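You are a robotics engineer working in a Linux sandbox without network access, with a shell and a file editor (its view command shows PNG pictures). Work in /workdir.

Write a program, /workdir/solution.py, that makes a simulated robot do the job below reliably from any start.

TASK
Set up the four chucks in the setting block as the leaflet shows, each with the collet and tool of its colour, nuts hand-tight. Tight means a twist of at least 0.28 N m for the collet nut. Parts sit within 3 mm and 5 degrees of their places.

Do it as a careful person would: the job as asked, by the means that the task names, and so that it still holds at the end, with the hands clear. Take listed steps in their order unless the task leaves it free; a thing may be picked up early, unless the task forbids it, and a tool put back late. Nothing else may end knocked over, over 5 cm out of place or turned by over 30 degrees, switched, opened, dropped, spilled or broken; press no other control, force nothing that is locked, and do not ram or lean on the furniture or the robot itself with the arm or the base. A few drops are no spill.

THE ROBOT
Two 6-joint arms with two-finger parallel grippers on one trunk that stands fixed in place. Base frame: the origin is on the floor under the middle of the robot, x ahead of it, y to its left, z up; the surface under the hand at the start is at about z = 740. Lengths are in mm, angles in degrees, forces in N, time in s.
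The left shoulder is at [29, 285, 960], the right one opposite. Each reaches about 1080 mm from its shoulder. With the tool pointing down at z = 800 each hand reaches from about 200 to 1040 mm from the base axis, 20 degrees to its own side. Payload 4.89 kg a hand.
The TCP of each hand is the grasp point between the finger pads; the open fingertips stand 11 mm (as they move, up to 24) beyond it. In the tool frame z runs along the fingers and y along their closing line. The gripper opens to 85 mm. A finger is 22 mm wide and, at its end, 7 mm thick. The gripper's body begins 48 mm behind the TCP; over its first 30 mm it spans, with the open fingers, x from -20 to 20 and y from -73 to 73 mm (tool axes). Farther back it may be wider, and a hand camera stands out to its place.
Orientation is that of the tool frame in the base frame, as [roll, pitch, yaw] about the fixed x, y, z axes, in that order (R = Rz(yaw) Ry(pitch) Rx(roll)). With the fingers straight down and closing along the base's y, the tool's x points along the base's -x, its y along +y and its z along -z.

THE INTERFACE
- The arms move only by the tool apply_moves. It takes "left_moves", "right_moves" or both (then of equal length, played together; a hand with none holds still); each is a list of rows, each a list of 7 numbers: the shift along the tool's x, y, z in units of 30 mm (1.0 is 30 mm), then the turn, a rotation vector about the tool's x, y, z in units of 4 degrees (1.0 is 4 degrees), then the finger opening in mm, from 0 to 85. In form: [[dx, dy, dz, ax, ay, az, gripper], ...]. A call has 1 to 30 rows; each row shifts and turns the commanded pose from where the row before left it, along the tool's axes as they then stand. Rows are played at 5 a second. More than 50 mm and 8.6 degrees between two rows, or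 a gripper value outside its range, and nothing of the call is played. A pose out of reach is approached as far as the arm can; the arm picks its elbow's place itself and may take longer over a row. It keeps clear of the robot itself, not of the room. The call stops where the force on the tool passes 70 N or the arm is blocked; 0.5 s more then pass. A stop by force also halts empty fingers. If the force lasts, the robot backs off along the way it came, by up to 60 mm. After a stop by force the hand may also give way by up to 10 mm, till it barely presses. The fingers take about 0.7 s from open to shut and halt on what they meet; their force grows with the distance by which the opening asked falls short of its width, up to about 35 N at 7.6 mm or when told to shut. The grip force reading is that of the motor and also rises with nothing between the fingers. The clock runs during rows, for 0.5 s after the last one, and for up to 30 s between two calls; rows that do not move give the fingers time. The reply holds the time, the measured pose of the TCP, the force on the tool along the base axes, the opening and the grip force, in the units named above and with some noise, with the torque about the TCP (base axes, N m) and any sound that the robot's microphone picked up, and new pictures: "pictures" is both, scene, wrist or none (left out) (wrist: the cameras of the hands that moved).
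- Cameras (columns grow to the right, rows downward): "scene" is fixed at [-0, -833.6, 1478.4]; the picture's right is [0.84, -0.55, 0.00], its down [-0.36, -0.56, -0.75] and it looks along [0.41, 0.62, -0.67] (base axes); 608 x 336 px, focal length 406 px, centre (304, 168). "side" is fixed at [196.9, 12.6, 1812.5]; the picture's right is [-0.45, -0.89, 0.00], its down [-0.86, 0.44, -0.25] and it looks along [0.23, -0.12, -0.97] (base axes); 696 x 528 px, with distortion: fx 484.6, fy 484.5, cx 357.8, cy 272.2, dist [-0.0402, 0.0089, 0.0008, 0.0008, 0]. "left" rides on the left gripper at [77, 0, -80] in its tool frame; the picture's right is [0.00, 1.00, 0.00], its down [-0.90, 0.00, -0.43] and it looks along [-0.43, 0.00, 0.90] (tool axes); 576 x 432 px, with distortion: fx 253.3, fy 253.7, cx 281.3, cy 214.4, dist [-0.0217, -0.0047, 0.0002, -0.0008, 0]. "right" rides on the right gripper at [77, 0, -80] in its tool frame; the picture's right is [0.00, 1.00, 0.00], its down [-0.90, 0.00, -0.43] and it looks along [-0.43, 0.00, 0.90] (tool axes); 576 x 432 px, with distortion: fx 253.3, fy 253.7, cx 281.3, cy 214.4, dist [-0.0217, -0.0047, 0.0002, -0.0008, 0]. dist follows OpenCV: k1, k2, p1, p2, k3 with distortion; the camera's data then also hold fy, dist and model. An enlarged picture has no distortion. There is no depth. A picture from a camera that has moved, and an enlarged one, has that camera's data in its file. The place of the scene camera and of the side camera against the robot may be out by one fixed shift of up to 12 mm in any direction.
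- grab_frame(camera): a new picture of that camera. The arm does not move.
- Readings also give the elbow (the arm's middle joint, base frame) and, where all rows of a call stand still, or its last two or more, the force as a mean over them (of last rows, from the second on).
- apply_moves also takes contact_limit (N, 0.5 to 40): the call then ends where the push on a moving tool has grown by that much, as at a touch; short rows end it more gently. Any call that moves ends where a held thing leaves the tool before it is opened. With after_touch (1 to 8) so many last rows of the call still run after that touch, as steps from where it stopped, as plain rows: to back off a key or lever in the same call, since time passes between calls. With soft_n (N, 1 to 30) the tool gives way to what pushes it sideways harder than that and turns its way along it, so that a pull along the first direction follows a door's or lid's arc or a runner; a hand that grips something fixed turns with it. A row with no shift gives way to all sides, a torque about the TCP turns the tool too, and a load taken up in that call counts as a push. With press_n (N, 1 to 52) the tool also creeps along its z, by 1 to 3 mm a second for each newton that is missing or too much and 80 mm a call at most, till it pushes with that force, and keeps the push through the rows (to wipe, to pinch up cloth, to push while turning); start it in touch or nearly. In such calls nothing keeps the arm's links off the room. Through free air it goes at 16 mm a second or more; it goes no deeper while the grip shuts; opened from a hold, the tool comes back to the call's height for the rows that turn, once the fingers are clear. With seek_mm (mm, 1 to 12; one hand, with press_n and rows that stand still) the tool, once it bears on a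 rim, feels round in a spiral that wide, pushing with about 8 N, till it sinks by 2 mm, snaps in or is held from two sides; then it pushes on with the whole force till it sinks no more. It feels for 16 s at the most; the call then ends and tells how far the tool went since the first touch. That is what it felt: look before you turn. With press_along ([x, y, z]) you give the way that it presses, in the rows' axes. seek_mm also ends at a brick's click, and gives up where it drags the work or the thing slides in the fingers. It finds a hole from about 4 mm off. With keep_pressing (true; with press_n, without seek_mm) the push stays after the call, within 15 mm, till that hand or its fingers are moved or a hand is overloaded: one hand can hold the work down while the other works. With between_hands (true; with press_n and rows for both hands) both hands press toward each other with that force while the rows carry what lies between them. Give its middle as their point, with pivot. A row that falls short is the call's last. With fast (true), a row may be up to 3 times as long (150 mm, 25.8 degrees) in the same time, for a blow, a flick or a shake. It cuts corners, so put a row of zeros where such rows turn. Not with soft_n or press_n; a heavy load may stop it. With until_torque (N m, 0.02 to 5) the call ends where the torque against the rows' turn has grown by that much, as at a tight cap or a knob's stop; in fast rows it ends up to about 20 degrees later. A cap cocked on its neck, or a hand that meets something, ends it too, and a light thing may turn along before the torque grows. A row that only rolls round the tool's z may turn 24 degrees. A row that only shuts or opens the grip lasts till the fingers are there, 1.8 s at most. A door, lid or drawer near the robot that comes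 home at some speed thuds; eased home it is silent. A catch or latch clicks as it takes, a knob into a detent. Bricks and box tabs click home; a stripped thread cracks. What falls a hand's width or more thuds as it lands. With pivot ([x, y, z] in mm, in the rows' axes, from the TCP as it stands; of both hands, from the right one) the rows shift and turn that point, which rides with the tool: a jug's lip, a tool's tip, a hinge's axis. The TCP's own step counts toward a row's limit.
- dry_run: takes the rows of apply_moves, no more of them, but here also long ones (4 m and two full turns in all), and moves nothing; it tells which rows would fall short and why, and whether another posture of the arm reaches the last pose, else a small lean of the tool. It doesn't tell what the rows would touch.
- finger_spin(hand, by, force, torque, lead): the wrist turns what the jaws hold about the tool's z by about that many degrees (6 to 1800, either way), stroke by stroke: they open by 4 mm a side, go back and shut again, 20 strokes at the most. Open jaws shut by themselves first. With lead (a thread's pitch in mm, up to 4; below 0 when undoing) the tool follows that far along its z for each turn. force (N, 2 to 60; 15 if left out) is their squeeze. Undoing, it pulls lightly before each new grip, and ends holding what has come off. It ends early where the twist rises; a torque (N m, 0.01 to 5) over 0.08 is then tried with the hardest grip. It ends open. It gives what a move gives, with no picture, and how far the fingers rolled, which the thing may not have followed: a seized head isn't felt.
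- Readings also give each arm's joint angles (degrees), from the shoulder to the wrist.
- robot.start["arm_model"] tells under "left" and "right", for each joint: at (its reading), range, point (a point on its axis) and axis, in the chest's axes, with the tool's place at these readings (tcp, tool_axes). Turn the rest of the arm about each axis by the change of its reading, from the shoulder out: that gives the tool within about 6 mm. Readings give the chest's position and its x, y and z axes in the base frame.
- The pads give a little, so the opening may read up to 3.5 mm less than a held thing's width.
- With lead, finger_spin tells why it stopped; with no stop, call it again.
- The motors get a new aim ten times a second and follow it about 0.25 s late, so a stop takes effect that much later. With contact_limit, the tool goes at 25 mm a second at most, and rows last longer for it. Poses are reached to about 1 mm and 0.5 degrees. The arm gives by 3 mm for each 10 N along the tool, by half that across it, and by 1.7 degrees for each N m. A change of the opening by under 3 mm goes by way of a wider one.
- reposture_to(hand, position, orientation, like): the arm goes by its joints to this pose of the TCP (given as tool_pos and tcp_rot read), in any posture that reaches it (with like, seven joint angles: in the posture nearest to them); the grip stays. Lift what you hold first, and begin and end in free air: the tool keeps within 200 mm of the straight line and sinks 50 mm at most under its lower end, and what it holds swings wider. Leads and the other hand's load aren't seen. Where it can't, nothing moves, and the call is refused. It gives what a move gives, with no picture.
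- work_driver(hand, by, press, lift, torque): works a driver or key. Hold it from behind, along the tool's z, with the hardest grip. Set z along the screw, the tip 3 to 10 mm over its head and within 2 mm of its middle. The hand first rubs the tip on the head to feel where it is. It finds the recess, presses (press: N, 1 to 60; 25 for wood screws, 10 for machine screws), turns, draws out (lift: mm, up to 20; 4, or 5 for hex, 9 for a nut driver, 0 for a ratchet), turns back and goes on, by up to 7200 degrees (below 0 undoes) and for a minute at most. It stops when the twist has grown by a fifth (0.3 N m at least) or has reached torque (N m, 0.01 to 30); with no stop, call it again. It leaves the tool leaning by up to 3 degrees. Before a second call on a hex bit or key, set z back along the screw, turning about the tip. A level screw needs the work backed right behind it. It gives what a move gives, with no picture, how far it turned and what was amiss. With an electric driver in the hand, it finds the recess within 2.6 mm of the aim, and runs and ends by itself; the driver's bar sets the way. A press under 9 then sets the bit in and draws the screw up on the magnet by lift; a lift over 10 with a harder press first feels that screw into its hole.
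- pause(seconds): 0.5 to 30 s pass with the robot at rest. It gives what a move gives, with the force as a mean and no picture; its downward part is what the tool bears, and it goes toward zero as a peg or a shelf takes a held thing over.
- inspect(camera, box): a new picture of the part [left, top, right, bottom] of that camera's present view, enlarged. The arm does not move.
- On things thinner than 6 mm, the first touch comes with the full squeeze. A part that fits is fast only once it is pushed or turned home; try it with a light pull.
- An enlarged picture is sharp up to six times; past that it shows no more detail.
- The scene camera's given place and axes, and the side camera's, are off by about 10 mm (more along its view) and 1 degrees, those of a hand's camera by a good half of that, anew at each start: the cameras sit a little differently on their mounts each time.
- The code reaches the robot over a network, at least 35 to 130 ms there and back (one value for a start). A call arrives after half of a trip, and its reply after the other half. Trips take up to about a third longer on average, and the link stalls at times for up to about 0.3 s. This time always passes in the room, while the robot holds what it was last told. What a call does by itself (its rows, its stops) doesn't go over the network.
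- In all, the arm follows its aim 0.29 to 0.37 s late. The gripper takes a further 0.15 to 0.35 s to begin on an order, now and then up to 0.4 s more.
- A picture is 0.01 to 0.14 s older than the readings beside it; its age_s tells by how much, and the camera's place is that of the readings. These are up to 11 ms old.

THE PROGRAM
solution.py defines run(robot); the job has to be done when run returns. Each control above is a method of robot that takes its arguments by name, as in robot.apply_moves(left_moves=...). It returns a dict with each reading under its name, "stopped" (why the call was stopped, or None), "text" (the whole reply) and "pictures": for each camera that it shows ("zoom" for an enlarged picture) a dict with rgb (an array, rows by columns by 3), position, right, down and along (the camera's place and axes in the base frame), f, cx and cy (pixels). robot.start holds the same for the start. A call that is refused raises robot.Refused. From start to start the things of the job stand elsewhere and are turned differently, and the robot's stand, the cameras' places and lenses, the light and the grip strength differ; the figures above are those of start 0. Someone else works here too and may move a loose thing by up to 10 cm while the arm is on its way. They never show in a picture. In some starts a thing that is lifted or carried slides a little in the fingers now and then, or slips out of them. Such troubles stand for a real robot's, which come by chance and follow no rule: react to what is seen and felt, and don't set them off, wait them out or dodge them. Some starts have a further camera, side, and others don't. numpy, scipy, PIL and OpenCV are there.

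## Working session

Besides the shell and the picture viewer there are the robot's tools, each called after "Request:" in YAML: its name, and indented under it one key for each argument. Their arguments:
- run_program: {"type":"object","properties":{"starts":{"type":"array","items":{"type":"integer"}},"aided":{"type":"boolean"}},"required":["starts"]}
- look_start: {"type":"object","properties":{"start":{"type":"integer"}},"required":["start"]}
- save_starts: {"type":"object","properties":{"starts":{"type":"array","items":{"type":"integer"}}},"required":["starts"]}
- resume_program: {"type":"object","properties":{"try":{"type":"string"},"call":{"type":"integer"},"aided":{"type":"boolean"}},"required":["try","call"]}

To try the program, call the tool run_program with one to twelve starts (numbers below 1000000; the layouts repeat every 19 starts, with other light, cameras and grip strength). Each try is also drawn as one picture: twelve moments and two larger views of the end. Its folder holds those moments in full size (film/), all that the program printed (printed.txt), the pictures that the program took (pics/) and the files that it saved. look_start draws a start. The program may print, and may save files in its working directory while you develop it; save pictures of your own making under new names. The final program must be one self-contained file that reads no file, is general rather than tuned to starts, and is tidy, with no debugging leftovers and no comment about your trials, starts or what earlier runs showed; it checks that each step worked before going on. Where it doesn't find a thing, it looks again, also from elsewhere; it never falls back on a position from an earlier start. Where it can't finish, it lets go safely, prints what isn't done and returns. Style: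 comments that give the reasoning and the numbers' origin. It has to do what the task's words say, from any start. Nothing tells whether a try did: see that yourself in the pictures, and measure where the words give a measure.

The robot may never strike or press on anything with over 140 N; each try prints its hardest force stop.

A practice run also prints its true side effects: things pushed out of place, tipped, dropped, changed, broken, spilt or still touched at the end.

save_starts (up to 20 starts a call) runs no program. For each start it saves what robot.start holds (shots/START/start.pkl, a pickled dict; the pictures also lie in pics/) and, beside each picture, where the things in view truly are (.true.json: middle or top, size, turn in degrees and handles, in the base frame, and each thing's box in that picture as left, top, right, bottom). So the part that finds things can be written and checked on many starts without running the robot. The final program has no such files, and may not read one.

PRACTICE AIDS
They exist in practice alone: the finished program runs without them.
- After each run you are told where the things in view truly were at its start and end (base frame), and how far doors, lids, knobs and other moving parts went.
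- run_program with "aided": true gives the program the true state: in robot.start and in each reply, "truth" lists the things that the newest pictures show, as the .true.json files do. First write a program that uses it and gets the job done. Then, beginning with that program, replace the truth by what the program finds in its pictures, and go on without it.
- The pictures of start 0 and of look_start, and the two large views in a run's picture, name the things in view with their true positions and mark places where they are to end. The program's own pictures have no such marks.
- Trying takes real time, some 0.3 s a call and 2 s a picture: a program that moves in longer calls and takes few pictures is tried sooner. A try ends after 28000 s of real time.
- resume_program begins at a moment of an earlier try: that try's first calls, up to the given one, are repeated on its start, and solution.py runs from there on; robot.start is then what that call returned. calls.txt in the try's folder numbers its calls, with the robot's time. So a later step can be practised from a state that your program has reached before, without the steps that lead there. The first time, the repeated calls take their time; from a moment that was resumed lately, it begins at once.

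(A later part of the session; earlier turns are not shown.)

```bash
cd /workdir && cat src/35_shapes.py src/40_block.py src/42_search.py
```

```text
# ---------------------------------------------------------------- the parts' shapes

class Shape:
    """A turned part. Its frame has the origin at the foot and z along the axis, as it is fitted.

    The profile lists corners (height, radius, material of the stretch that follows).
    """

    def __init__(self, kind, colour, profile, seat, hold, lying):
        self.kind, self.colour = kind, colour
        self.name = f"{colour} {kind}" if colour else kind
        self.z, self.r = np.array([corner[:2] for corner in profile], float).T
        self.materials = np.array([MATERIALS.index(corner[2]) for corner in profile[:-1]])
        self.length, self.radius = self.z.max(), self.r.max()
        self.seat = seat        # the foot's height above the block's top when in place
        self.hold = hold        # the stretch of the axis where the pads may grip
        self.lying = lying      # tilts in which it comes to rest on its side
        self.width = 2 * self.radius_at(np.linspace(*hold, 9)).max()
        self.mark = self.materials.min()        # what it is spotted by: its colour, or being dark
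        marked = np.flatnonzero(self.materials[:-1] == self.mark)[0]
        self.mark_height = (self.z[marked] + self.z[marked + 2]) / 2 if colour else self.length / 2
        run = np.stack([np.diff(self.z), np.diff(self.r)], axis=1)
        self.run = unit(run)
        counts = np.where(abs(run[:, 0]) > 1.5, np.ceil(norm(run) / 2), 0).astype(int)
        self.stretch = np.repeat(np.arange(len(run)), counts)
        self.share = np.concatenate([(np.arange(n) + 0.5) / n for n in counts])
        counts = np.clip(self.r[1:-1] * 3, 8, 48).astype(int)
        self.corner = np.repeat(np.arange(1, len(run)), counts)
        self.spoke = heading(np.concatenate([np.arange(n) * 360 / n for n in counts]))

    def radius_at(self, z):
        return np.interp(z, self.z + 1e-6 * np.arange(len(self.z)), self.r, left=0, right=0)

    def outline(self, eye):
        """The silhouette and the borders between materials, as seen from `eye` (part frame)."""
        dz, dr = self.run.T
        # Flanks: the two lines on each cone along which the sight grazes it.
        k = self.stretch
        graze = (self.r[k] + dr[k] / dz[k] * (eye[2] - self.z[k])) / max(norm(eye[:2]), 1e-6)
        k, share, graze = (a[abs(graze) < 1] for a in (k, self.share, graze))
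        spoke = heading(bearing(eye) + np.degrees(np.r_[np.arccos(graze), -np.arccos(graze)]))
        k, share = np.tile(k, 2), np.tile(share, 2)
        z, r = ((a[k] + share * (a[k + 1] - a[k]))[:, None] for a in (self.z, self.r))
        outline = Outline()
        outline.add(r * spoke + z * Z, dr[k, None] * spoke + dz[k, None] * Z, spoke, self.materials[k])

        # Rims: where one of two stretches faces away, or where the material changes.
        k, spoke = self.corner, self.spoke
        points = self.r[k, None] * spoke + self.z[k, None] * Z
        out, up = spoke @ eye - self.r[k], eye[2] - self.z[k]
        below, above = (dz[j] * out - dr[j] * up > 0 for j in (k - 1, k))
        convex = dr[k - 1] * dz[k] > dz[k - 1] * dr[k]
        lower, upper = self.materials[k - 1], self.materials[k]
        inside = np.where(below & (~above | (lower < upper)), k - 1, k)
        away = (dr[inside, None] * spoke + dz[inside, None] * Z) * np.where(inside < k, 1, -1)[:, None]
        shown = ((below != above) & convex) | (below & above & (lower != upper))
        outline.add(points[shown], np.cross(Z, spoke[shown]), away[shown], self.materials[inside[shown]])
        return outline.only(~self.hides(eye, outline.points))

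    def hides(self, eye, points):
        """Test each sight line at the height of every corner and where it comes nearest the axis."""
        sight = eye - points + 1e-9
        nearest = -(points * sight)[:, :2].sum(axis=1) / norm(sight[:, :2]) ** 2
        t = np.c_[(self.z - points[:, 2:]) / sight[:, 2:], nearest]
        cut = points[:, None] + t[..., None] * sight[:, None]
        solid = np.c_[np.tile(self.r, (len(t), 1)), self.radius_at(cut[:, -1, 2])]
        return ((t > 1e-4) & (t < 1) & (norm(cut[..., :2]) < solid - 0.1)).any(axis=1)

    @cached_property
    def surface(self):
        z = np.linspace(0.1, self.length - 0.1, int(self.length / 4))[:, None, None]
        return (z * Z + self.radius_at(z) * heading(np.arange(0, 360, 30))).reshape(-1, 3)

    def placed(self, mark, axis):
        return Pose(mark - axis * self.mark_height, swing(Z, axis))

    def resting(self, xy, tilt, azimuth=0.0):
        """Its pose with the mark over xy and its lowest point on the bench."""
        R = turn(Z * azimuth) @ turn(Y * tilt)
        return Pose(np.r_[xy[:2] - R[:2, 2] * self.mark_height, TABLE - self.lowest(R[2, 2])], R)

    def lowest(self, rise):
        """Height of its lowest point over the foot's middle, given the axis' upward part."""
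        return (self.z * rise - self.r * np.sqrt(max(1 - rise ** 2, 0))).min()


# The profiles were measured in enlarged pictures; they agree with a BT30 chuck for ER25 collets.

def chuck(colour):
    profile = [(0, 0, "dark"), (0, 4, "dark"), (1.2, 5.5, "dark"), (4.5, 5.5, "dark"), (6.5, 3.3, "dark"),
               (12.2, 3.3, "dark"), (12.2, 8.2, "dark"), (16.8, 8.2, "steel"), (66, 15.9, "dark"),
               (66, 23, "dark"), (70.5, 23, "dark"), (72.5, 19.5, "dark"), (74.5, 19.5, "dark"),
               (77, 23, "dark"), (81.6, 23, "dark"), (82, 16.85, colour), (91, 16.85, colour),
               (91, 15.85, "steel"), (112.8, 15.85, "steel"), (114, 15, "steel"), (114, 0)]
    return Shape("chuck", colour, profile, seat=-66, hold=(93, 113), lying=(76, 90, 102))


def collet(colour, bore):
    profile = [(0, 0, "steel"), (0, 8.9, "steel"), (19.5, 11.95, colour), (27.7, 13.05, colour),
               (34, 10.7, colour), (34, bore / 2 + 1.2, "steel"), (34, 0)]
    return Shape("collet", colour, profile, seat=25, hold=(23, 31), lying=(82,))


def tool(colour, shank, working_end, hold=(42, 52), lying=(86, 94)):
    r = shank / 2
    profile = [(0, 0, "steel"), (0, r, "steel"), (41, r, colour), (41, r + 3, colour),
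               (52.6, r + 3, colour)] + working_end
    return Shape("tool", colour, profile, seat=25, hold=hold, lying=lying)


CHUCKS = [chuck(colour) for colour in COLOURS]
COLLETS = [collet(colour, bore) for colour, bore in zip(COLOURS, (6, 8, 10, 12))]
NUT = Shape("nut", None, [(0, 0, "dark"), (0, 19.8, "dark"), (1.3, 20.9, "dark"), (23, 20.9, "dark"),
                          (25, 19.3, "dark"), (25, 0)], seat=44, hold=(3, 23), lying=(90,))
TOOLS = [
    tool("red", 6, [(53, 2.7, "steel"), (56, 1.5, "steel"), (84.4, 1.5, "red"), (86, 2.8, "red"),
                    (88, 2.8, "red"), (90, 1, "red"), (90, 0)]),
    tool("yellow", 8, [(53, 4, "yellow"), (97.8, 4, "yellow"), (100, 0)]),
    tool("green", 10, [(53, 5, "steel"), (96, 5, "steel"), (97, 4, "steel"), (97, 0)]),
    tool("blue", 12, [(53, 5.5, "steel"), (60, 5.5, "steel"), (63, 10.5, "steel"), (70.5, 10.5, "steel"),
                      (80, 0)], hold=(62, 71), lying=(86,))]


# ---------------------------------------------------------------- the setting block

class Block(Boxes):
    """The setting block. Its frame lies mid-way on the socket rings' top, y toward socket T1."""

    TOP = TABLE + 72.0
    PITCH = 78.0
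    KEY = 5.5

    def __init__(self, pose):
        body, foot_plate = ((-34, -156, -72), (34, 156, -3.3)), ((-38, -176, -72), (38, 176, -68))
        super().__init__(pose, (body, foot_plate))

    def socket(self, k):
        return self.pose.outward([0, (1.5 - k) * self.PITCH, 0])

    @classmethod
    def spot(cls, view, around=None):
        """Match the block's top (dark holes and keys on a light face) in one view."""
        step = 2.0
        if around is None:
            grid, yaws = level_grid((150, -800), (1150, 800), step, cls.TOP), np.arange(-42, 43, 2)
        else:
            grid = level_grid(around.p - 200, around.p + 200, step, cls.TOP)
            yaws = [bearing(around.R[:, 0])]
        pixels = view.project(grid)
        valid = sample(view.open_mask(), pixels, cv2.BORDER_CONSTANT)
        # The blue channel sets the light grey block off against both holes and wood.
        shade = tones(sample(view.rgb, pixels)[..., 2])
        shade = (shade - cv2.blur(shade * valid, (41, 41)) / (cv2.blur(valid, (41, 41)) + 1e-3)) * valid
        best = (-1, None)
        for yaw in yaws:
            R = turn(Z * yaw)
            x, y, _ = np.moveaxis(level_grid((-170, -170), (171, 171), step, 0) @ R, 2, 0)
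            face = ((abs(x) < 32) & (abs(y) < 150)).astype(np.float32)
            y = wrap(y - cls.PITCH / 2, cls.PITCH)
            light = (np.hypot(x, y) > 17) & ((abs(x) > 7) | (abs(y) > 26))
            pattern = ((light - light[face > 0].mean()) * face).astype(np.float32)
            # The added grain keeps plain surfaces from matching by chance.
            energy = cv2.matchTemplate(shade ** 2 + 0.01, face, cv2.TM_CCORR)
            match = cv2.matchTemplate(shade, pattern, cv2.TM_CCORR) / np.sqrt(energy * (pattern ** 2).sum())
            i, j = np.unravel_index(match.argmax(), match.shape)
            if match[i, j] > best[0]:
                best = (match[i, j], Pose(grid[i + 85, j + 85], R))
        return best

    @classmethod
    def outline(cls, eye):
        """The block's crisp edges as seen from `eye` (block frame): long edges and key tops."""
        outline = Outline()
        for x in (-34.1, 34.1):
            outline.add_line([x, -140, -3.2], [x, 140, -3.2], X * x, STEEL, gap=5)
        for y in (np.arange(4) - 1.5) * cls.PITCH:
            for key in (Y * (y - 22), Y * (y + 22)):
                for out, half, wide in ((X, 7.25, 4), (-X, 7.25, 4), (Y, 4, 7.25), (-Y, 4, 7.25)):
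                    middle, along = key + out * half, np.cross(out, Z) * (wide - 1.5)
                    # Where a key's side faces the camera, its outline is its foot, not its top.
                    middle[2] = 0 if (eye - middle) @ out > 0 else cls.KEY
                    outline.add_line(middle - along, middle + along, out, DARK, gap=1.2)
            # Only the near side of a socket's mouth is crisp; the far side shades off into the bore.
            rim = heading(np.r_[-48:49:6, 132:229:6])
            rim = rim[rim @ unit(eye - Y * y) > -0.15]
            outline.add(Y * y + 16.9 * rim, np.cross(rim, Z), rim, DARK)
        return outline


def calibrate(block, views):
    """Fit the block's pose, each camera's seat and the second arm's offset to views of the block."""
    arms = list(dict.fromkeys(view.arm for view in views))
    rough = block.pose
    # What the task says of the cameras' seats (6 mm, 0.6 degrees) bounds the fit.
    spread = np.r_[50, 50, 1, 10, np.tile([6, 6, 6, 0.8, 0.8, 0.8, 1, 1, 1], len(arms))]

    def place(x):
        block.pose = Pose(rough.p + x[:3], turn(Z * x[3]) @ rough.R)
        for arm, own in zip(arms, x[4:].reshape(-1, 9)):
            arm.mount, arm.bias = MOUNT @ Pose(own[:3], turn(own[3:6])), own[6:].copy()
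        return block.pose

    # The cameras start up to 10 mm out, too far for edges, so whole matches come first.
    place(0 * spread)
    marks = []
    for view in views:
        seen = Block.spot(view, rough)[1]
        middle = seen.inward(view.on_level(view.size / 2, Block.TOP))
        marks.append((view, middle, view.size / 2))

    def misses(x):
        pose = place(x)
        return np.concatenate([(view.on_level(pixel, pose.p[2]) - pose.outward(mark))[:2]
                               for view, mark, pixel in marks] + [x / spread, x[3:4]])

    x = least_squares(misses, 0 * spread, loss="soft_l1").x
    return fit_edges(Block.outline, place, spread, views, (3, 2.5, 2, 1.5, 1, 1, 0.7, 0.7), x)[1]


# ---------------------------------------------------------------- finding loose parts

def agreement(view, outline, pose, shifts=np.zeros((1, 3)), copies=1):
    """How well a view bears an outline out, for each shift and each of the outline's copies.

    Returns the support and the count of its points, apart for coloured, dark and steel edges.
    """
    pixels, _, across, scale = outline.drawn(view, pose)
    middle = pose.outward(outline.points.mean(axis=0))
    pixels = pixels + (view.project(middle + shifts) - view.project(middle))[:, None]

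    def probe(distance):
        x, y = np.moveaxis(np.clip(pixels + distance * across + 0.5, 0, view.size - 1).astype(int), 2, 0)
        index = y * view.size[0] + x
        layers = [view.looks.take(index * (IN_SIGHT + 1) + k) / 255 for k in (outline.materials, WOOD, IN_SIGHT)]
        return layers + [tones(view.rgb.reshape(-1, 3).take(index, axis=0))]

    inner, _, seen, tone = probe(-max(1.8, 1.5 * scale))
    outer, wood, seen_too, other_tone = probe(max(2.2, 2 * scale))
    group = np.maximum(outline.materials - DARK + 1, 0)
    # A grey edge counts for most against the wood, since fixtures are full of grey edges.
    edge = ramp(norm(tone - other_tone), 0.06, 0.25) * (1 + wood) / 2
    support = inner * np.where(group == 0, 1 - outer, edge)
    sums = (np.stack([support, 0 * support + 1]) * seen * seen_too).reshape(2, len(shifts), copies, -1)
    return sums @ np.eye(3)[group[:sums.shape[3]]]


def overall(support, count):
    weight = ramp(count, 0, 8) * (1, 1, 0.5)
    return (weight * support / np.maximum(count, 1)).sum(axis=-1) / np.maximum(weight.sum(axis=-1), 1)


def likeness(shape, pose, views, shifts=np.zeros((1, 3))):
    """How much the views look like the shape in this pose, from 0 to 1, for each of the shifts."""
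    sums = np.zeros((2, len(shifts), 1, 3))
    for view in views:
        outline = shape.outline(pose.inward(view.eye.p))
        outline = outline.only(view.sees(pose.outward(outline.points)))
        if len(outline.table):
            sums += agreement(view, outline, pose, shifts)
    return overall(*sums).squeeze()[()]


def blobs(shape, view):
    """Middles of the patches that have the look and about the size of the shape's mark."""
    mask = (view.shows(shape.mark) > 127).astype(np.uint8)
    scale = view.f / (view.eye.p[2] - TABLE - 25)
    if not shape.colour:
        # A nut's patch can merge with other dark things, but stays a bulge of its own.
        depth = cv2.distanceTransform(ndimage.binary_fill_holes(mask).astype(np.uint8), cv2.DIST_L2, 5) / scale
        peak = depth >= ndimage.maximum_filter(depth, int(14 * scale))
        mask = (peak & (depth > 8) & (depth < 36)).astype(np.uint8)
    _, labels, stats, middles = cv2.connectedComponentsWithStats(mask)
    area = stats[:, cv2.CC_STAT_AREA] / (scale * 2 * shape.radius_at(shape.mark_height)) ** 2
    fits = (area > (0.07 if shape.colour else 0)) & (area < 5) & (norm(stats[:, 2:4]) < 100 * scale)
    # A patch that runs out of sight may be the plug of a long cable.
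    fits[labels[ndimage.minimum_filter(view.looks[..., IN_SIGHT], 3) == 0]] = False
    return middles[fits & view.sees(view.on_level(np.nan_to_num(middles), TABLE))]


def nearest_views(views, point, most):
    views = [view for view in views if view.frames(view.project(point), 12)
             and view.looks[(*view.project(point)[::-1].astype(int), IN_SIGHT)]]
    return sorted(views, key=lambda view: norm(view.eye.p - point) / view.f)[:most]


def refine(shape, pose, views, reaches, shift=4.0, lift=2.0, swivel=8.0, tip=4.0):
    """Fit a part's pose to the views; the last four say how far it may be out (mm, degrees)."""
    mark = pose.outward(Z * shape.mark_height)
    across = unit(np.cross(Z, pose.axis) + 1e-6 * X)
    if abs(pose.axis[2]) > 0.9:
        swivel = tip

    def place(x):
        return pose.turned(turn(across * x[3] + np.cross(pose.axis, across) * x[4]), mark).shifted(x[:3])

    return fit_edges(shape.outline, place, (shift, shift, lift, tip, swivel), views, reaches)


def search(shape, views, allowed):
    """Likely poses of a shape that rests on the bench, as (likeness, pose), best first."""
    reach = 16 if shape.kind == "chuck" else 5
    guesses = []
    # Tools cannot stand on their tips, and which way up a nut is shows only from near by.
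    for tilt in (0,) + (180,) * (shape.kind in ("chuck", "collet")) + shape.lying:
        standing = tilt in (0, 180)
        azimuths = [0] if standing else np.arange(0, 360, 10)
        span, step = (reach, 2.5) if standing else (reach / 2, reach / 2)
        shifts = level_grid((-span, -span), (span + 1, span + 1), step, 0).reshape(-1, 3)
        height = shape.resting(0 * X, tilt).outward(Z * shape.mark_height)[2]
        seeds = np.vstack([view.on_level(blobs(shape, view), height) for view in views])
        seeds = seeds[allowed(seeds)]
        # A lying part looks much the same from anywhere above, so one fan of outlines serves.
        fan = Outline()
        top = shape.outline(shape.resting(0 * X, tilt).inward(Z * (TABLE + 400))).thinned(90)
        for pose in (shape.resting(0 * X, tilt, azimuth) for azimuth in azimuths):
            fan.add(pose.outward(top.points), top.tangents @ pose.R.T, top.outward @ pose.R.T, top.materials)
        while len(seeds):
            same = norm(seeds - seeds[0]) < 4 + reach / 2
            seed, seeds = seeds[same].mean(axis=0), seeds[~same]
            chosen, pose = nearest_views(views, seed, 6 if standing else 3), shape.resting(seed, tilt)
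            if len(chosen) < 2:
                continue
            scores = overall(*sum(
                agreement(view, shape.outline(pose.inward(view.eye.p)), pose, shifts) if standing else
                agreement(view, fan, Pose(seed * (1, 1, 0)), shifts, len(azimuths)) for view in chosen))
            i, j = np.unravel_index(scores.argmax(), scores.shape)
            guesses.append((scores[i, j], seed + shifts[i], tilt, azimuths[j]))

    found, tried = [], []
    for score, mark, tilt, azimuth in best_first(guesses):
        if score < 0.3 or len(tried) >= (5 if shape.colour else 14):
            break
        pose = shape.resting(mark, tilt, azimuth)
        if any(norm(mark - other) < 12 and angle(pose.axis, axis) < 40 for other, axis in tried):
            continue
        tried += [(mark, pose.axis)]
        chosen = nearest_views(views, mark, 6)
        pose, _ = refine(shape, pose, chosen, (5, 4, 3), tip=0.5 if tilt in (0, 180) else 6)
        found.append((likeness(shape, pose, chosen), pose))
    return best_first(found)


def sightings(shape, views, allowed):
    """Points at any height where several views agree on a patch like the shape's mark, best first."""
    patches = [blobs(shape, view) for view in views]
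    points = np.vstack([view.on_level(pixels, TABLE + z)
                        for view, pixels in zip(views, patches) for z in range(6, 180, 3)])
    points = points[allowed(points)]
    votes, voters = np.zeros((2, len(points)))
    for view, pixels in zip(views, patches):
        miss = norm(view.project(points)[:, None] - pixels).min(axis=1, initial=1e3)
        votes += np.exp(-(miss * norm(points - view.eye.p) / view.f / (2 + shape.radius / 2)) ** 2)
        voters += view.sees(points)
    scores, found = (votes - 1) / (voters + 1), []
    while scores.max(initial=0) > 0.1:
        found.append(points[scores.argmax()])
        scores[norm((points - found[-1]) * (1, 1, 0.4)) < 25] = 0
    return found


def orient(shape, mark, views):
    """The best (likeness, pose) for a shape whose mark is about here, however it is turned."""
    cube = np.array(list(product((-1, 0, 1), repeat=3)), float)

    def scored(mark, axis, step):
        scores = likeness(shape, shape.placed(mark, axis), views, cube * step)
        return scores.max(), mark + cube[scores.argmax()] * step, axis

    def narrowed(_, mark, axis):
        for degrees, step in ((12, 3), (8, 2), (4, 1)):
            cone = unit(Z + np.radians(degrees) * heading(np.arange(0, 360, 60))) @ swing(Z, axis).T
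            _, mark, axis = best_first(scored(mark, each, step) for each in [axis, *cone])[0]
        pose, _ = refine(shape, shape.placed(mark, axis), views, (3, 2, 1.5, 1), lift=4, tip=8)
        return likeness(shape, pose, views), pose

    # Directions about 22 degrees apart, and then a closer search round the six best that differ.
    axes = [turn(Z * azimuth) @ turn(Y * tilt) @ Z for tilt in np.arange(0, 181, 22.5)
            for azimuth in np.linspace(0, 360, 1 + int(15 * np.sin(np.radians(tilt))), endpoint=False)]
    starts = []
    for start in best_first(scored(mark, axis, 1 + shape.radius / 5) for axis in axes):
        if len(starts) < 6 and all(angle(start[2], other[2]) > 35 for other in starts):
            starts.append(start)
    return best_first(narrowed(*start) for start in starts)[0]


def right_way_round(pose, views):
    """A nut's pose with its axis toward the end with the small hole (8 mm radius; the thread has 16)."""
    flipped, evidence = pose @ Pose(Z * NUT.length, turn(X * 180)), 0
    radii = np.arange(5, 18.1, 0.5)
    for view, (end, sign) in product(views, ((pose, 1), (flipped, -1))):
        face = end.outward(Z * NUT.length + radii[:, None, None] * heading(np.arange(0, 360, 10)))
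        facing = unit(view.eye.p - face[0, 0]) @ end.axis
        if facing > 0.2:
            tone = tones(sample(view.rgb, view.project(face)))
            edges = norm(tone[3:] - tone[:-3]).clip(0, 0.3) * view.sees(face[-1])
            # The inner circle outdoes the outer one by 0.2 on the top face and by -0.07 on the other.
            evidence += sign * facing * ((edges[:8].max(axis=0) - edges[-8:].max(axis=0)).mean() - 0.04)
    return pose if evidence >= 0 else flipped
```

```bash
cd /workdir && cat src/44_terrain.py src/50_arm.py
```

```text
# ---------------------------------------------------------------- what is in the way

class Part:
    """A part of the job and where it was last seen."""

    def __init__(self, shape, pose):
        self.shape, self.pose = shape, pose

    @property
    def mark(self):
        return self.pose.outward(Z * self.shape.mark_height)

    @property
    def handle(self):
        return self.pose.outward(Z * np.mean(self.shape.hold))

    @property
    def standing(self):
        return self.pose.axis[2] > 0.995

    @property
    def on_end(self):
        return abs(self.pose.axis[2]) > 0.9

    @property
    def surface(self):
        return self.pose.outward(self.shape.surface)

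    @property
    def bottom(self):
        return self.pose.p[2] + self.shape.lowest(self.pose.axis[2])

    def lies_in(self, thing):
        return thing.gap(self.mark[None])[0] < 2

    def hides(self, eye, points):
        eye, points = self.pose.inward(eye), self.pose.inward(points)
        half = self.shape.length / 2
        near = norm(np.cross(unit(points - eye), Z * half - eye)) < half + self.shape.radius
        if near.any():
            near[near] = self.shape.hides(eye, points[near])
        return near

    def gap(self, points, most=30.0):
        """Distance from the points to the part, taken as a stack of discs, up to a limit."""
        q = self.pose.inward(points)
        gap = np.full(q.shape[:-1], most, float)
        near = norm(q - Z * q[..., 2:].clip(0, self.shape.length)) < self.shape.radius + most
        z = np.linspace(0, self.shape.length - 0.1, 24)
        beside = np.maximum(norm(q[near, :2])[:, None] - self.shape.radius_at(z + 0.05), 0)
        gap[near] = np.hypot(beside, q[near, 2:] - z).min(axis=1, initial=most)
        return gap


class Terrain:
    """An upper bound for the height of the fixtures: space is free where wood was seen through it."""

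    STEP = 4.0

    def __init__(self, block, views, parts):
        self.block = block
        # The area is the bench as far as the survey shows it; the leaflets are 265 mm tall.
        self.low = np.r_[block.pose.p[:2] - (400, 680), TABLE]
        ground = level_grid(self.low, block.pose.p + (300, 680, 0), self.STEP, TABLE)
        levels = np.arange(0, 280, self.STEP)
        bare = np.any([sample(view.shows(WOOD), view.project(ground), cv2.BORDER_CONSTANT) > 127
                       for view in views], axis=0)
        self.front = ground[np.argmax(bare.mean(axis=1) > 0.6), 0, 0]       # the bench's near edge
        free = np.zeros((len(levels), *bare.shape), bool)
        for view in views:
            pixels = np.dstack(np.meshgrid(*map(np.arange, view.size)))
            floor = (view.on_level(pixels, TABLE)[..., 0] < self.front + 10) * view.looks[..., IN_SIGHT]
            seen = cv2.erode(np.maximum(view.shows(WOOD), floor), np.ones((3, 3)))
            lens = np.array([[view.f, 0, view.middle[0]], [0, view.f, view.middle[1]], Z]) @ view.eye.R.T
            for k, z in enumerate(levels):
                plane = lens @ np.array([Y * self.STEP, X * self.STEP, self.low + Z * z - view.eye.p]).T
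                free[k] |= cv2.warpPerspective(seen, plane, bare.shape[::-1],
                                               flags=cv2.WARP_INVERSE_MAP | cv2.INTER_LINEAR) > 127
        free[-1] = True
        height = levels[free.argmax(axis=0)]
        # The block and the parts have exact models, so their rough hulls are taken out.
        x, y, _ = np.moveaxis(block.pose.inward(ground), 2, 0)
        height[(ground[..., 0] < self.front + 10) | ((abs(x) < 46) & (abs(y) < 176))] = 0
        whole = ndimage.grey_closing(height, 5)         # wood also shows through a rack's holes
        for part in parts:
            fill_hull(height, self.cells_under(part.surface, 7), 0)
        height = np.minimum(ndimage.grey_closing(height, (5, 11)), whole)       # the rack under a tool
        labels, count = ndimage.label(height > 0)
        for k in range(1, count + 1):
            patch = labels == k
            tall = np.argwhere(patch & (height == levels[-1]))
            if len(tall) > 300:
                # A leaflet's print may pass for wood, the yellow and orange of the neighbours' most of all.
                if abs(y[patch]).min() > 200:
                    tall = np.argwhere(patch & (ground[..., 0] >= ground[tall[:, 0].min(), 0, 0]))
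                fill_hull(height, tall[:, ::-1], levels[-1])
            elif abs(y[patch]).max() < 600:
                # Racks are flat-topped: their hull is true at its eaves and only rises inward.
                height[patch] = np.percentile(height[patch], 30) + 4
        # No wood shows in front of the block's leaflet, but it leans back by over 20 degrees.
        behind = (x > 40) & (abs(y) < 330)
        ramped = 2.5 * self.STEP * np.cumsum(behind & (height > 0), axis=0) + 15
        self.height = np.where(behind, np.minimum(height, ramped), height)
        # Distances within each level, and then to the levels below, as far as 100 mm.
        flat = np.dstack([cv2.distanceTransform(np.uint8(z >= self.height), cv2.DIST_L2, 5).clip(0, 25)
                          for z in levels])
        self.distance = flat.copy()
        for k in range(1, 25):
            np.minimum(self.distance[..., k:], np.hypot(flat[..., :-k], k), out=self.distance[..., k:])

    def cells_under(self, points, margin):
        wide = points[:, None] + margin * heading(np.arange(0, 360, 30))
        return (wide.reshape(-1, 3) - self.low)[:, 1::-1] / self.STEP

    def gap(self, points):
        """Distance from the points to the nearest fixture."""
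        cells = np.moveaxis((points - self.low) / self.STEP, -1, 0)
        rough = ndimage.map_coordinates(self.distance, cells, order=1, cval=25) * self.STEP
        return np.minimum(rough, self.block.gap(points))

    def skyline(self, parts):
        """A function for the height to stay above in travel, with 20 mm to spare sideways."""
        sky = ndimage.grey_dilation(self.height, 11)
        block = self.block.pose.outward(list(product((-34, 34), (-156, 156), (Block.KEY,))))
        for points in [block] + [part.surface for part in parts]:
            layer = np.zeros_like(sky)
            fill_hull(layer, self.cells_under(points, 20), points[:, 2].max() - TABLE)
            sky = np.maximum(sky, layer)
        return lambda points: TABLE + ndimage.map_coordinates(
            sky, ((points - self.low) / self.STEP).T[:2], order=0, mode="nearest")


# ---------------------------------------------------------------- the arms

def lean_and_yaw(R):
    """Split tool axes into a lean (rotation vector) and a yaw from straight down."""
    lean = swing(-Z, R[:, 2])
    return turn_vector(lean), bearing((lean.T @ R @ DOWN)[:, 0])


def tool_axes(yaw, lean=(0, 0, 0)):
    return turn(np.array(lean, float)) @ turn(Z * yaw) @ DOWN


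def look_pose(target, distance, yaw, slope, off_axis=0.0):
    """The tool's pose when its camera sees the target `slope` degrees below the horizontal.

    The fingers hide all from 11 degrees beyond the optical axis on, so the target is put
    `off_axis` degrees to the other side of it.
    """
    R = turn(Z * yaw) @ turn(Y * (slope - off_axis - 64.6)) @ DOWN
    sight = turn(Z * yaw) @ turn(Y * slope) @ X
    return Pose(target - distance * sight - R @ MOUNT.p, R)


def steps(start, waypoints, mm=45.0, degrees=8.2):
    """Poses along straight pieces through the waypoints, no farther apart than a row may go."""
    poses = []
    for end in waypoints:
        twist = turn_vector(start.R.T @ end.R)
        n = int(max(1, np.ceil(norm(end.p - start.p) / mm), np.ceil(norm(twist) / degrees)))
        poses += [Pose(start.p + (end.p - start.p) * k / n, start.R @ turn(twist * k / n))
                  for k in range(1, n + 1)]
        start = end
    return poses


class Linkage:
    """An arm's joints, to judge reach and the wrist's room before anything moves."""

    def __init__(self, model, chest):
        live = [k for k, (low, high) in enumerate(model["range"]) if high > low]
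        self.home = np.array(model["at"])[live]
        self.limits = np.array(model["range"])[live]
        self.points = chest.outward(model["point"])[live]
        self.axes = unit(np.array(model["axis"])[live] @ chest.R.T)
        self.tool = chest @ Pose(model["tcp"], np.array(model["tool_axes"]).T)

    def forward(self, joints):
        frame, points, axes = Pose(), [], []
        turns = turn(self.axes * (joints - self.home)[:, None])
        for point, axis, R in zip(self.points, self.axes, turns):
            points.append(frame.outward(point))
            axes.append(frame.R @ axis)
            frame = frame @ Pose(point - R @ point, R)
        return frame @ self.tool, np.array(points), np.array(axes)

    def solve(self, pose):
        """Joint angles and joint places for a pose, in the start's posture; None if out of reach."""
        base = self.points[0]
        wrist = self.tool.inward(self.points[4])
        swung = wrap(bearing(pose.outward(wrist * Z) - base) - bearing(self.tool.p - base))
        yawed = lean_and_yaw(pose.R)[1] - lean_and_yaw(self.tool.R)[1]
        joints = self.home.copy()
        joints[0] += swung * self.axes[0, 2]
        joints[5] += wrap(yawed - swung) * self.axes[5, 2]
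        for _ in range(25):
            tool, points, axes = self.forward(joints)
            # A radian is weighed as 300 mm, about the length of the hand.
            miss = np.r_[pose.p - tool.p, 300 * np.radians(turn_vector(pose.R @ tool.R.T))]
            if norm(miss) < 0.5:
                joints[5] = wrap(joints[5])
                spare = np.minimum(joints - self.limits[:, 0], self.limits[:, 1] - joints)
                # A nearly straight elbow follows badly, hence the 20 degrees.
                return (joints, points) if spare.min() > 3 and joints[2] > 20 else None
            jacobian = np.hstack([np.cross(axes, tool.p - points), 300 * axes]).T
            step = np.degrees(np.linalg.solve(jacobian.T @ jacobian + 25 * np.eye(6), jacobian.T @ miss))
            joints += step * min(1, 25 / abs(step).max())
        return None

    def yaw(self, pose):
        """The pose's yaw, counted so that going from one to another never crosses the wrist's stop."""
        yaw = lean_and_yaw(pose.R)[1]
        solved = self.solve(pose)
        near = bearing(pose.p - self.points[0])
        if solved:
            near = lean_and_yaw(self.tool.R)[1] + (solved[0] - self.home)[[0, 5]] @ self.axes[[0, 5], 2]
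        return near + wrap(yaw - near)


class Arm:
    """One arm: its readings, its commanded pose, its camera and what it holds."""

    def __init__(self, robot, name):
        self.robot, self.name, self.reply = robot, name, robot.start
        self.side = 1 if name == "left" else -1
        chest = Pose(robot.start["chest position"], np.array(robot.start["chest axes"]).T)
        self.linkage = Linkage(robot.start["arm_model"][name], chest)
        self.mount = MOUNT              # the camera's true seat, found by calibration
        self.bias = np.zeros(3)         # from this arm's readings to the frame common to both
        self.wood = np.zeros(2)         # the bench's hue in this camera
        self.aim, self.doubt = self.pose, 1.0       # the commanded pose and its variance
        self.grip = 85
        self.held = None                # a Part whose pose is given in the tool frame

    def read(self, what):
        return np.array(self.reply[f"{self.name}_{what}"], float)

    @property
    def pose(self):
        R = Rotation.from_euler("xyz", self.read("tcp_rot"), degrees=True).as_matrix()
        return Pose(self.read("tool_pos") + self.bias, R)

    @property
    def opening(self):
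        return float(self.read("opening"))

    @property
    def load(self):
        return Part(self.held.shape, self.pose @ self.held.pose)

    @property
    def body(self):
        """Points on the hand and on what it holds, in the tool frame."""
        points = hand_points(round(max(self.opening, self.grip)))
        return np.vstack([points, self.held.surface]) if self.held else points

    def rows(self, poses):
        rows, last = [], self.aim
        for pose in poses:
            step = last.inverse() @ pose
            rows.append(np.r_[step.p / 30, turn_vector(step.R) / 4, self.grip].round(5).tolist())
            last = pose
        return {f"{self.name}_moves": rows}

    def play(self, poses, **options):
        """Run through the poses, one a row; returns why the arm stopped early, or None."""
        for first in range(0, len(poses), 30):
            batch = poses[first:first + 30]
            self.reply = self.robot.apply_moves(**self.rows(batch), **options)
            way, pose = norm(batch[-1].p - self.aim.p), self.pose
            self.aim = batch[-1]
            stopped = self.reply["stopped"]
            # In free air the arm can end a move 10 mm off, which the next move makes up for.
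            allowed = 8 if norm(self.read("force")) > 10 else 20
            if not stopped and "press_n" not in options and norm(pose.p - self.aim.p) > allowed:
                stopped = "fell short"
            if "row's line" in (stopped or ""):
                self.aim, self.doubt = self.aim.at_height(pose.p[2]), max(self.doubt, 0.5)
            elif stopped or "press_n" in options:
                self.aim, self.doubt = pose, 4.0
            elif way > 30 and not options:
                # Rows add to the commanded pose, which each long move misses anew by about 0.9 mm
                # and 0.2 degrees. A far greater miss means that the robot has reset that pose.
                if norm(pose.p - self.aim.p) > 4 or norm(turn_vector(pose.R @ self.aim.R.T)) > 0.6:
                    self.doubt = 4.0
                gain = self.doubt / (self.doubt + 0.9 ** 2)
                self.doubt = self.doubt * (1 - gain) + 0.01
                self.aim = Pose(self.aim.p + gain * (pose.p - self.aim.p),
                                turn(gain * turn_vector(pose.R @ self.aim.R.T)) @ self.aim.R)
            if self.held and ("left the tool" in (stopped or "") or self.opening < 2):
                lost, self.held = self.held, None
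                raise Trouble(f"the {lost.shape.name} slipped out of the fingers")
            if stopped:
                return stopped
        return None

    def move(self, goal, mm=40.0, **options):
        return self.play(steps(self.aim, [goal], mm) + [goal], **options)

    def feel_to(self, z, limit, mm=5.0):
        """Go straight down until the tool reads this height; returns whether it touched first."""
        goal = self.aim.shifted(Z * (z - self.pose.p[2]))
        return bool(self.play(steps(self.aim, [goal], mm), contact_limit=limit))

    def settle(self, goal, within):
        """Bring the reading itself to the goal: short moves hardly change the arm's small miss."""
        for _ in range(4):
            pose = self.pose
            if norm((goal.p - pose.p) * (1, 1, 0.4)) < within and norm(turn_vector(goal.R @ pose.R.T)) < 0.6:
                return
            if self.move(Pose(self.aim.p + goal.p - pose.p, goal.R), mm=8):
                raise Trouble("the hand met something")

        self.grip = min(round(opening), 85)
        return self.play([self.aim] * 2)

    def let_go(self, opening):
        self.held = None
        self.set_grip(opening)

    def rolled(self, degrees, step, sink=0.0):
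        """Poses that turn the upright hand about its own axis, anticlockwise seen from above."""
        n = int(np.ceil(abs(degrees) / step)) or 1
        return [self.aim @ Pose(Z * sink * k / n, turn(Z * -degrees * k / n)) for k in range(1, n + 1)]

    def route(self, a, via, b):
        """Poses from a by way of a point to b, turning the way that the wrist's stop allows."""
        leans = lean_and_yaw(a.R)[0], lean_and_yaw(b.R)[0]
        yaws = self.linkage.yaw(a), self.linkage.yaw(b)
        twist = np.hypot(yaws[1] - yaws[0], norm(leans[1] - leans[0]))
        legs = norm(np.array([via - a.p, b.p - via])[:, :2]) + 1
        first, second = 1 + (legs * max(1 / 36, twist / 7.8 / legs.sum())).astype(int)
        points = np.vstack([np.linspace(a.p, via, first, endpoint=False), np.linspace(via, b.p, second + 1)])
        return [Pose(p, tool_axes(yaws[0] * (1 - t) + yaws[1] * t, leans[0] * (1 - t) + leans[1] * t))
                for p, t in zip(points, np.linspace(0, 1, len(points)))]

    def objection(self, poses):
        """Why the arm could not run through the poses; empty if it could."""
        try:
            reply = self.robot.dry_run(**self.rows(poses[::-1 - len(poses) // 30][::-1]))
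        except self.robot.Refused as refusal:
            return str(refusal)
        return "" if "every row is in reach" in reply else reply["text"]

    def view(self, box=None):
        if box is None:
            return View(self.robot.grab_frame(camera=self.name)["pictures"][self.name], self)
        return View(self.robot.inspect(camera=self.name, box=box)["pictures"]["zoom"], self)

    def close_view(self, points, margin):
        """An enlarged picture that takes in the points, with `margin` mm around them."""
        lens = self.robot.start["pictures"][self.name]
        size = np.array(lens["rgb"].shape[1::-1])
        q = (self.pose @ self.mount).inward(np.atleast_2d(points))
        depth = np.maximum(q[:, 2:], 30)
        pixels = q[:, :2] / depth * lens["f"] + (lens["cx"], lens["cy"])
        low = (pixels - margin * lens["f"] / depth).min(axis=0)
        high = (pixels + margin * lens["f"] / depth).max(axis=0)
        half = size / 2 * np.clip(((high - low) / size).max(), 1 / 6, 0.9)    # sharp up to six times
        middle = np.clip((low + high) / 2, half, size - half)
        return self.view(np.r_[middle - half, middle + half].round().astype(int).tolist())
```

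```bash
cd /workdir && cat src/60_cell.py
```

```text
# ---------------------------------------------------------------- moving about and looking around

class Cell:
    """Both arms and all that is known of the bench."""

    def __init__(self, robot):
        self.arms = [Arm(robot, "right"), Arm(robot, "left")]
        self.block = self.terrain = None
        self.loose = []                         # parts seen on the bench
        self.stacks = [[] for _ in COLOURS]     # parts fitted in each socket, lowest first
        self.surveys = 0
        self.missing = []                       # shapes that the last survey did not find
        self.lookalikes = []                    # what proved to be no part when seen from near by
        self.misses = []                        # hand poses that did not get at their part

    def other(self, arm):
        return self.arms[arm is self.arms[0]]

    @property
    def fitted(self):
        return [part for stack in self.stacks for part in stack]

    @property
    def elsewhere(self):
        """A direction that changes with each survey, so that a retry is no mere repeat."""
        return heading(137 * self.surveys) * (self.surveys > 0)

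    def clearance(self, points, parts, most=30.0):
        low, high = points.min(axis=0) - 90 - most, points.max(axis=0) + 90 + most
        near = [part for part in parts if ((part.mark > low) & (part.mark < high)).all()]
        return min(most, self.terrain.gap(points).min(), *(part.gap(points, most).min() for part in near))

    def hand_clearance(self, hand, opening, parts):
        """A thin tool could pass between the hand's points, so its own are held against the hand as well."""
        gap = self.clearance(hand.outward(hand_points(opening)), parts)
        for part in parts:
            if gap > 1 and part.shape.kind == "tool" and norm(part.mark - hand.outward(Z * -80)) < 220:
                gap = min(gap, Boxes(hand, hand_boxes(opening)).gap(part.surface).min())
        return gap

    def skyline(self):
        if self.terrain:
            return self.terrain.skyline(self.fitted + self.loose)
        if not self.block:
            return lambda points: TABLE + 270       # nothing on the bench is taller than a leaflet
        # Unsurveyed, a standing chuck may be anywhere, and a leaflet anywhere behind the block.
        return lambda points: TABLE + np.clip(2.5 * (self.block.pose.inward(points)[:, 0] - 35), 120, 270)

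    def safe_heights(self, arm, poses):
        sky, body = self.skyline(), arm.body
        return np.array([pose.p[2] + 14 + (sky(pose.outward(body)) - pose.outward(body)[:, 2]).max()
                         for pose in poses])

    def paths(self, arm, goal, via=None):
        """Ways to a goal: by the given point, then straight, then bowed out from the arm's base."""
        middle = (arm.aim.p + goal.p) / 2
        bowed = middle + 120 * unit((middle - arm.linkage.points[0]) * (1, 1, 0))
        return (self.path(arm, point, goal) for point in (via, middle, bowed) if point is not None)

    def path(self, arm, via, goal):
        """Up, across and down, no higher than needed."""
        route = arm.route(arm.aim, via, goal)
        z = np.maximum(ndimage.maximum_filter1d(self.safe_heights(arm, route), 3),
                       [pose.p[2] for pose in route])
        z = np.minimum(np.maximum.accumulate(z), np.maximum.accumulate(z[::-1])[::-1])
        route = [pose.at_height(height) for pose, height in zip(route, z)]
        # The arm follows late and would cut the two corners, so it gets a row to catch up at each.
        corners = route[:1] * (z[0] > arm.aim.p[2] + 1).item(), route[-1:] * (z[-1] > goal.p[2] + 1).item()
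        return steps(arm.aim, corners[0] * 2 + route[1:] + corners[1] + [goal] * 2)

    def objection(self, arm, poses):
        """Why the arm should not run through the poses; empty if it may.

        The robot's own check leaves the two hands too little room for their cameras.
        """
        other = Boxes(self.other(arm).pose, hand_boxes(85))
        gaps = [other.gap(pose.outward(arm.body[::3])).min() for pose in [arm.aim] + poses]
        return "too near the other arm" if min(gaps) < min(gaps[0] - 1, 30) else arm.objection(poses)

    def travel(self, arm, goal, onward=None, via=None, insist=True):
        """Go to the goal if it, and the way onward from there, are in reach; returns whether so.

        With `insist`, the other arm has to make way.
        """
        beyond = steps(goal, [onward]) if onward else []
        for path in self.paths(arm, goal, via):
            objection = self.objection(arm, path + beyond)
            if insist and "other arm" in objection:
                self.park(self.other(arm))
                objection, insist = self.objection(arm, path + beyond), False
            if not objection:
                if arm.play(path):
                    raise Trouble(f"the {arm.name} arm was stopped on its way")
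                return True
        return False

    def reach_any(self, arm, goals, insist=True):
        """Go to the first of the goals that the arm can reach; returns whether there was one."""
        for goal in goals:
            if norm(goal.p - arm.aim.p) < 4 and norm(turn_vector(goal.R @ arm.aim.R.T)) < 1:
                return True
            if (arm.linkage.solve(goal) and self.safe_heights(arm, [goal])[0] <= goal.p[2]
                    and self.travel(arm, goal, insist=insist)):
                return True
        return False

    def park(self, arm):
        """Out to the arm's own side, above everything on the bench."""
        for path in self.paths(arm, Pose([400, arm.side * 600, 1120], DOWN)):
            if not self.objection(arm, path):
                arm.play(path)
                return

    def look_at(self, arm, target, distance, yaw, slope, off_axis=0.0):
        """Point the camera at the target, leaning toward or from the arm's base if reach demands."""
        pose = look_pose(target, distance, yaw, slope, off_axis)
        hinge = unit(np.cross(target - arm.linkage.points[0], Z))
        return self.reach_any(arm, (pose.turned(turn(hinge * lean), target)
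                                    for lean in (0, 10, -10, 20, -20, 30, -30)))

    def stand_by(self, arm):
        """Watch the block from aside. At 35 degrees to its row, no chuck hides the next."""
        target = self.block.pose.outward(Z * 70)
        stations = (470, 55, 33), (400, 55, 36), (560, 57, 33), (520, 62, 42), (560, 75, 45)
        return self.reach_any(arm, (look_pose(target, distance, -arm.side * yaw, slope)
                                    for distance, yaw, slope in stations), insist=False)

    def find_block(self):
        for arm in self.arms:
            self.park(self.other(arm))
            for x, y in product((620, 460, 820), (100, 380, -150)):
                target = np.array([x, arm.side * y, Block.TOP])
                # A hint from afar is followed by a look from near by; only the block matches over 0.68.
                for distance, enough in ((480, 0.45), (340, 0.68)):
                    if not self.look_at(arm, target, distance, 0, 82, 12):
                        break
                    score, pose = Block.spot(arm.view())
                    if score < enough:
                        break
                    target = pose.p
                else:
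                    self.block = Block(pose)
                    return
        raise Trouble("the setting block is nowhere to be seen")

    def block_views(self, arm):
        """Views of the block from all round, which tell a camera's shift from its turn."""
        views, middle = [], self.block.pose.outward(Y * arm.side * Block.PITCH)
        for distance, yaw, slope in ((300, 90, 70), (240, 45, 55), (300, 0, 85), (200, 0, 62),
                                     (240, -45, 55), (300, -90, 70)):
            if self.look_at(arm, middle, distance, yaw * arm.side, slope):
                views.append(arm.close_view([middle - Y * 40, middle + Y * 40], 38))
        if self.stand_by(arm):
            views.append(arm.close_view([self.block.socket(0), self.block.socket(3)], 30))
        return views

    def bench_views(self, arm):
        """Overlapping views of the arm's half of the bench, enlarged about twice to show collars."""
        stations = ((-190, 80, 0, 87), (-190, 250, 0, 87), (-190, 420, 0, 87), (40, 180, 0, 62), (40, 400, 0, 62),
                    (20, 420, 90, 87), (20, 250, 90, 87), (20, 80, 90, 87))
        if self.missing:        # an upended collet shows its colour only from the side
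            stations += (-170, 100, 45, 52), (-170, 350, 45, 52), (-170, 380, -45, 52), (-170, 130, -45, 52)
        views = []
        for x, y, yaw, slope in stations:
            target = self.block.pose.outward([x, arm.side * y, TABLE - Block.TOP]) + 35 * self.elsewhere
            if self.look_at(arm, target, 400, yaw * arm.side, slope, 13):
                views += [arm.view([left, 10, left + 336, 262]) for left in (10, 220)]
        return views

    def get_bearings(self):
        """Find the block, calibrate both cameras on it and take stock of the parts."""
        self.block = self.terrain = None
        self.find_block()
        bench, block = [], []
        for arm in self.arms:
            bench += self.bench_views(arm)
            block += self.block_views(arm)
        if len(block) < 8 or calibrate(self.block, block) < 0.6:
            raise Trouble("the views of the block do not agree")
        ground = self.block.pose.outward(level_grid((-260, -450), (0, 450), 15, TABLE - Block.TOP))
        for arm in self.arms:
            arm.wood = wood_hue([view for view in bench if view.arm is arm], ground.reshape(-1, 3))
        self.take_stock(bench)

    def survey(self):
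        views = []
        self.surveys += 1
        for arm in sorted(self.arms, key=lambda arm: arm.aim.p[2]):
            self.rise(arm)
            views += self.bench_views(arm)
            self.stand_by(arm)
        self.take_stock(views)

    def rise(self, arm):
        """Lift the empty hand clear of everything; its next move opens it wide, to free the view."""
        rise = self.safe_heights(arm, [arm.aim])[0] - arm.aim.p[2]
        if arm.grip < 85:       # it may be round a part that is not on record, so it backs off gently
            clear = arm.aim.shifted(Z * 36)
            arm.play(steps(arm.aim, [clear], mm=12) + steps(clear, [arm.aim.shifted(Z * max(rise, 70))], mm=25))
        elif rise > 0:
            arm.move(arm.aim.shifted(Z * rise), mm=25)
        arm.grip = 85

    def on_bench(self, points):
        x, y, _ = self.block.pose.inward(points).T
        return (abs(x) < 310) & (abs(y) < 640)

    def take_stock(self, views):
        """Find every part that is not fitted yet, and map what else stands about."""
        wanted = CHUCKS + COLLETS + TOOLS + [NUT] * 4
        for part in self.fitted:
            wanted.remove(part.shape)
        former, self.loose = self.loose, []
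        around = [view.behind(self.fitted + [self.block]) for view in views]
        # Parts on the bench score 0.45 and more, nuts 0.7.
        finds = best_first((score - 0.2 * (shape is NUT), Part(shape, pose)) for shape in dict.fromkeys(wanted)
                           for score, pose in search(shape, around, self.on_bench))
        for score, part in finds:
            if (score > 0.42 and part.shape in wanted and not self.doubts(part)
                    and not any(part.lies_in(thing) for thing in self.screens(part))):
                wanted.remove(part.shape)
                self.loose.append(part)
        self.terrain, self.missing = Terrain(self.block, views, self.loose + self.fitted), []
        # Weak finds and the places where the parts were last are worth a closer look.
        hints = finds + [(0.45, part) for part in former]
        for shape in wanted:
            if self.hunt(shape, views, [hint for hint in hints if hint[1].shape is shape]):
                self.terrain = Terrain(self.block, views, self.loose + self.fitted)
            else:
                self.missing.append(shape)

    def doubts(self, part):
        """How often a near look has not borne out such a part at this place."""
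        return sum(other.shape is part.shape and part.lies_in(other) for other in self.lookalikes)

    def hunt(self, shape, views, hints):
        """Look for a part that was not plain to see: it may lean, or lie on, in or behind something."""
        views = [view.behind(self.loose + self.fitted) for view in views]
        # Whatever shows on something taller than the racks is a picture in a leaflet.
        sky = self.terrain.skyline([])
        marks = sightings(shape, views, lambda points: self.on_bench(points) & (sky(points) < TABLE + 150)
                          & (self.block.gap(points) > 2))[:4 if shape.colour else 10]
        marks += [self.block.socket(k) + Z * (shape.seat + shape.mark_height + 5)
                  for k, stack in enumerate(self.stacks) if len(stack) == KINDS.index(shape.kind)]
        finds = [orient(shape, mark, near) for mark in marks if (near := nearest_views(views, mark, 3))]
        finds = [(score, Part(shape, pose)) for score, pose in finds] + hints
        taken, tried = self.loose + [self.block], []
        for _, guess in best_first((score - 0.15 * self.doubts(part), part) for score, part in finds if score > 0.25):
            if len(tried) < 4 and not any(guess.lies_in(thing) for thing in taken + tried):
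                part = copy(guess)
                if self.examine(part) and not any(part.lies_in(thing) for thing in taken):
                    self.loose.append(part)
                    return True
                tried.append(guess)
                self.lookalikes.append(guess)
        return False

    def screens(self, part):
        return [self.block] + [other for other in self.loose + self.fitted if other is not part]

    def examine(self, part):
        """Settle a part's pose from three near views; returns whether it is that part at all."""
        shape, views = part.shape, []
        extent = max(shape.mark_height, shape.length - shape.mark_height, shape.radius)
        arms = sorted(self.arms, key=lambda arm: norm(part.mark - arm.linkage.points[0]))
        for arm, yaw in product(arms, (-70, 0, 70, 125, -125)):
            if len(views) < 3 and any(self.look_at(arm, part.mark, distance, yaw * arm.side, 60)
                                      for distance in (250, 340)):
                views.append(arm.close_view(part.mark, extent + 18).behind(self.screens(part)))
        if not views:
            return False
        pose, _ = refine(shape, part.pose, views, (4, 3, 2, 1, 1))
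        score, pose = best_first([(likeness(shape, pose, views) + 0.02, pose), orient(shape, part.mark, views)])[0]
        pose, share = refine(shape, pose, views, (1, 1))
        part.pose = right_way_round(pose, views) if shape is NUT else pose
        return share > 0.5 and score > 0.4
```

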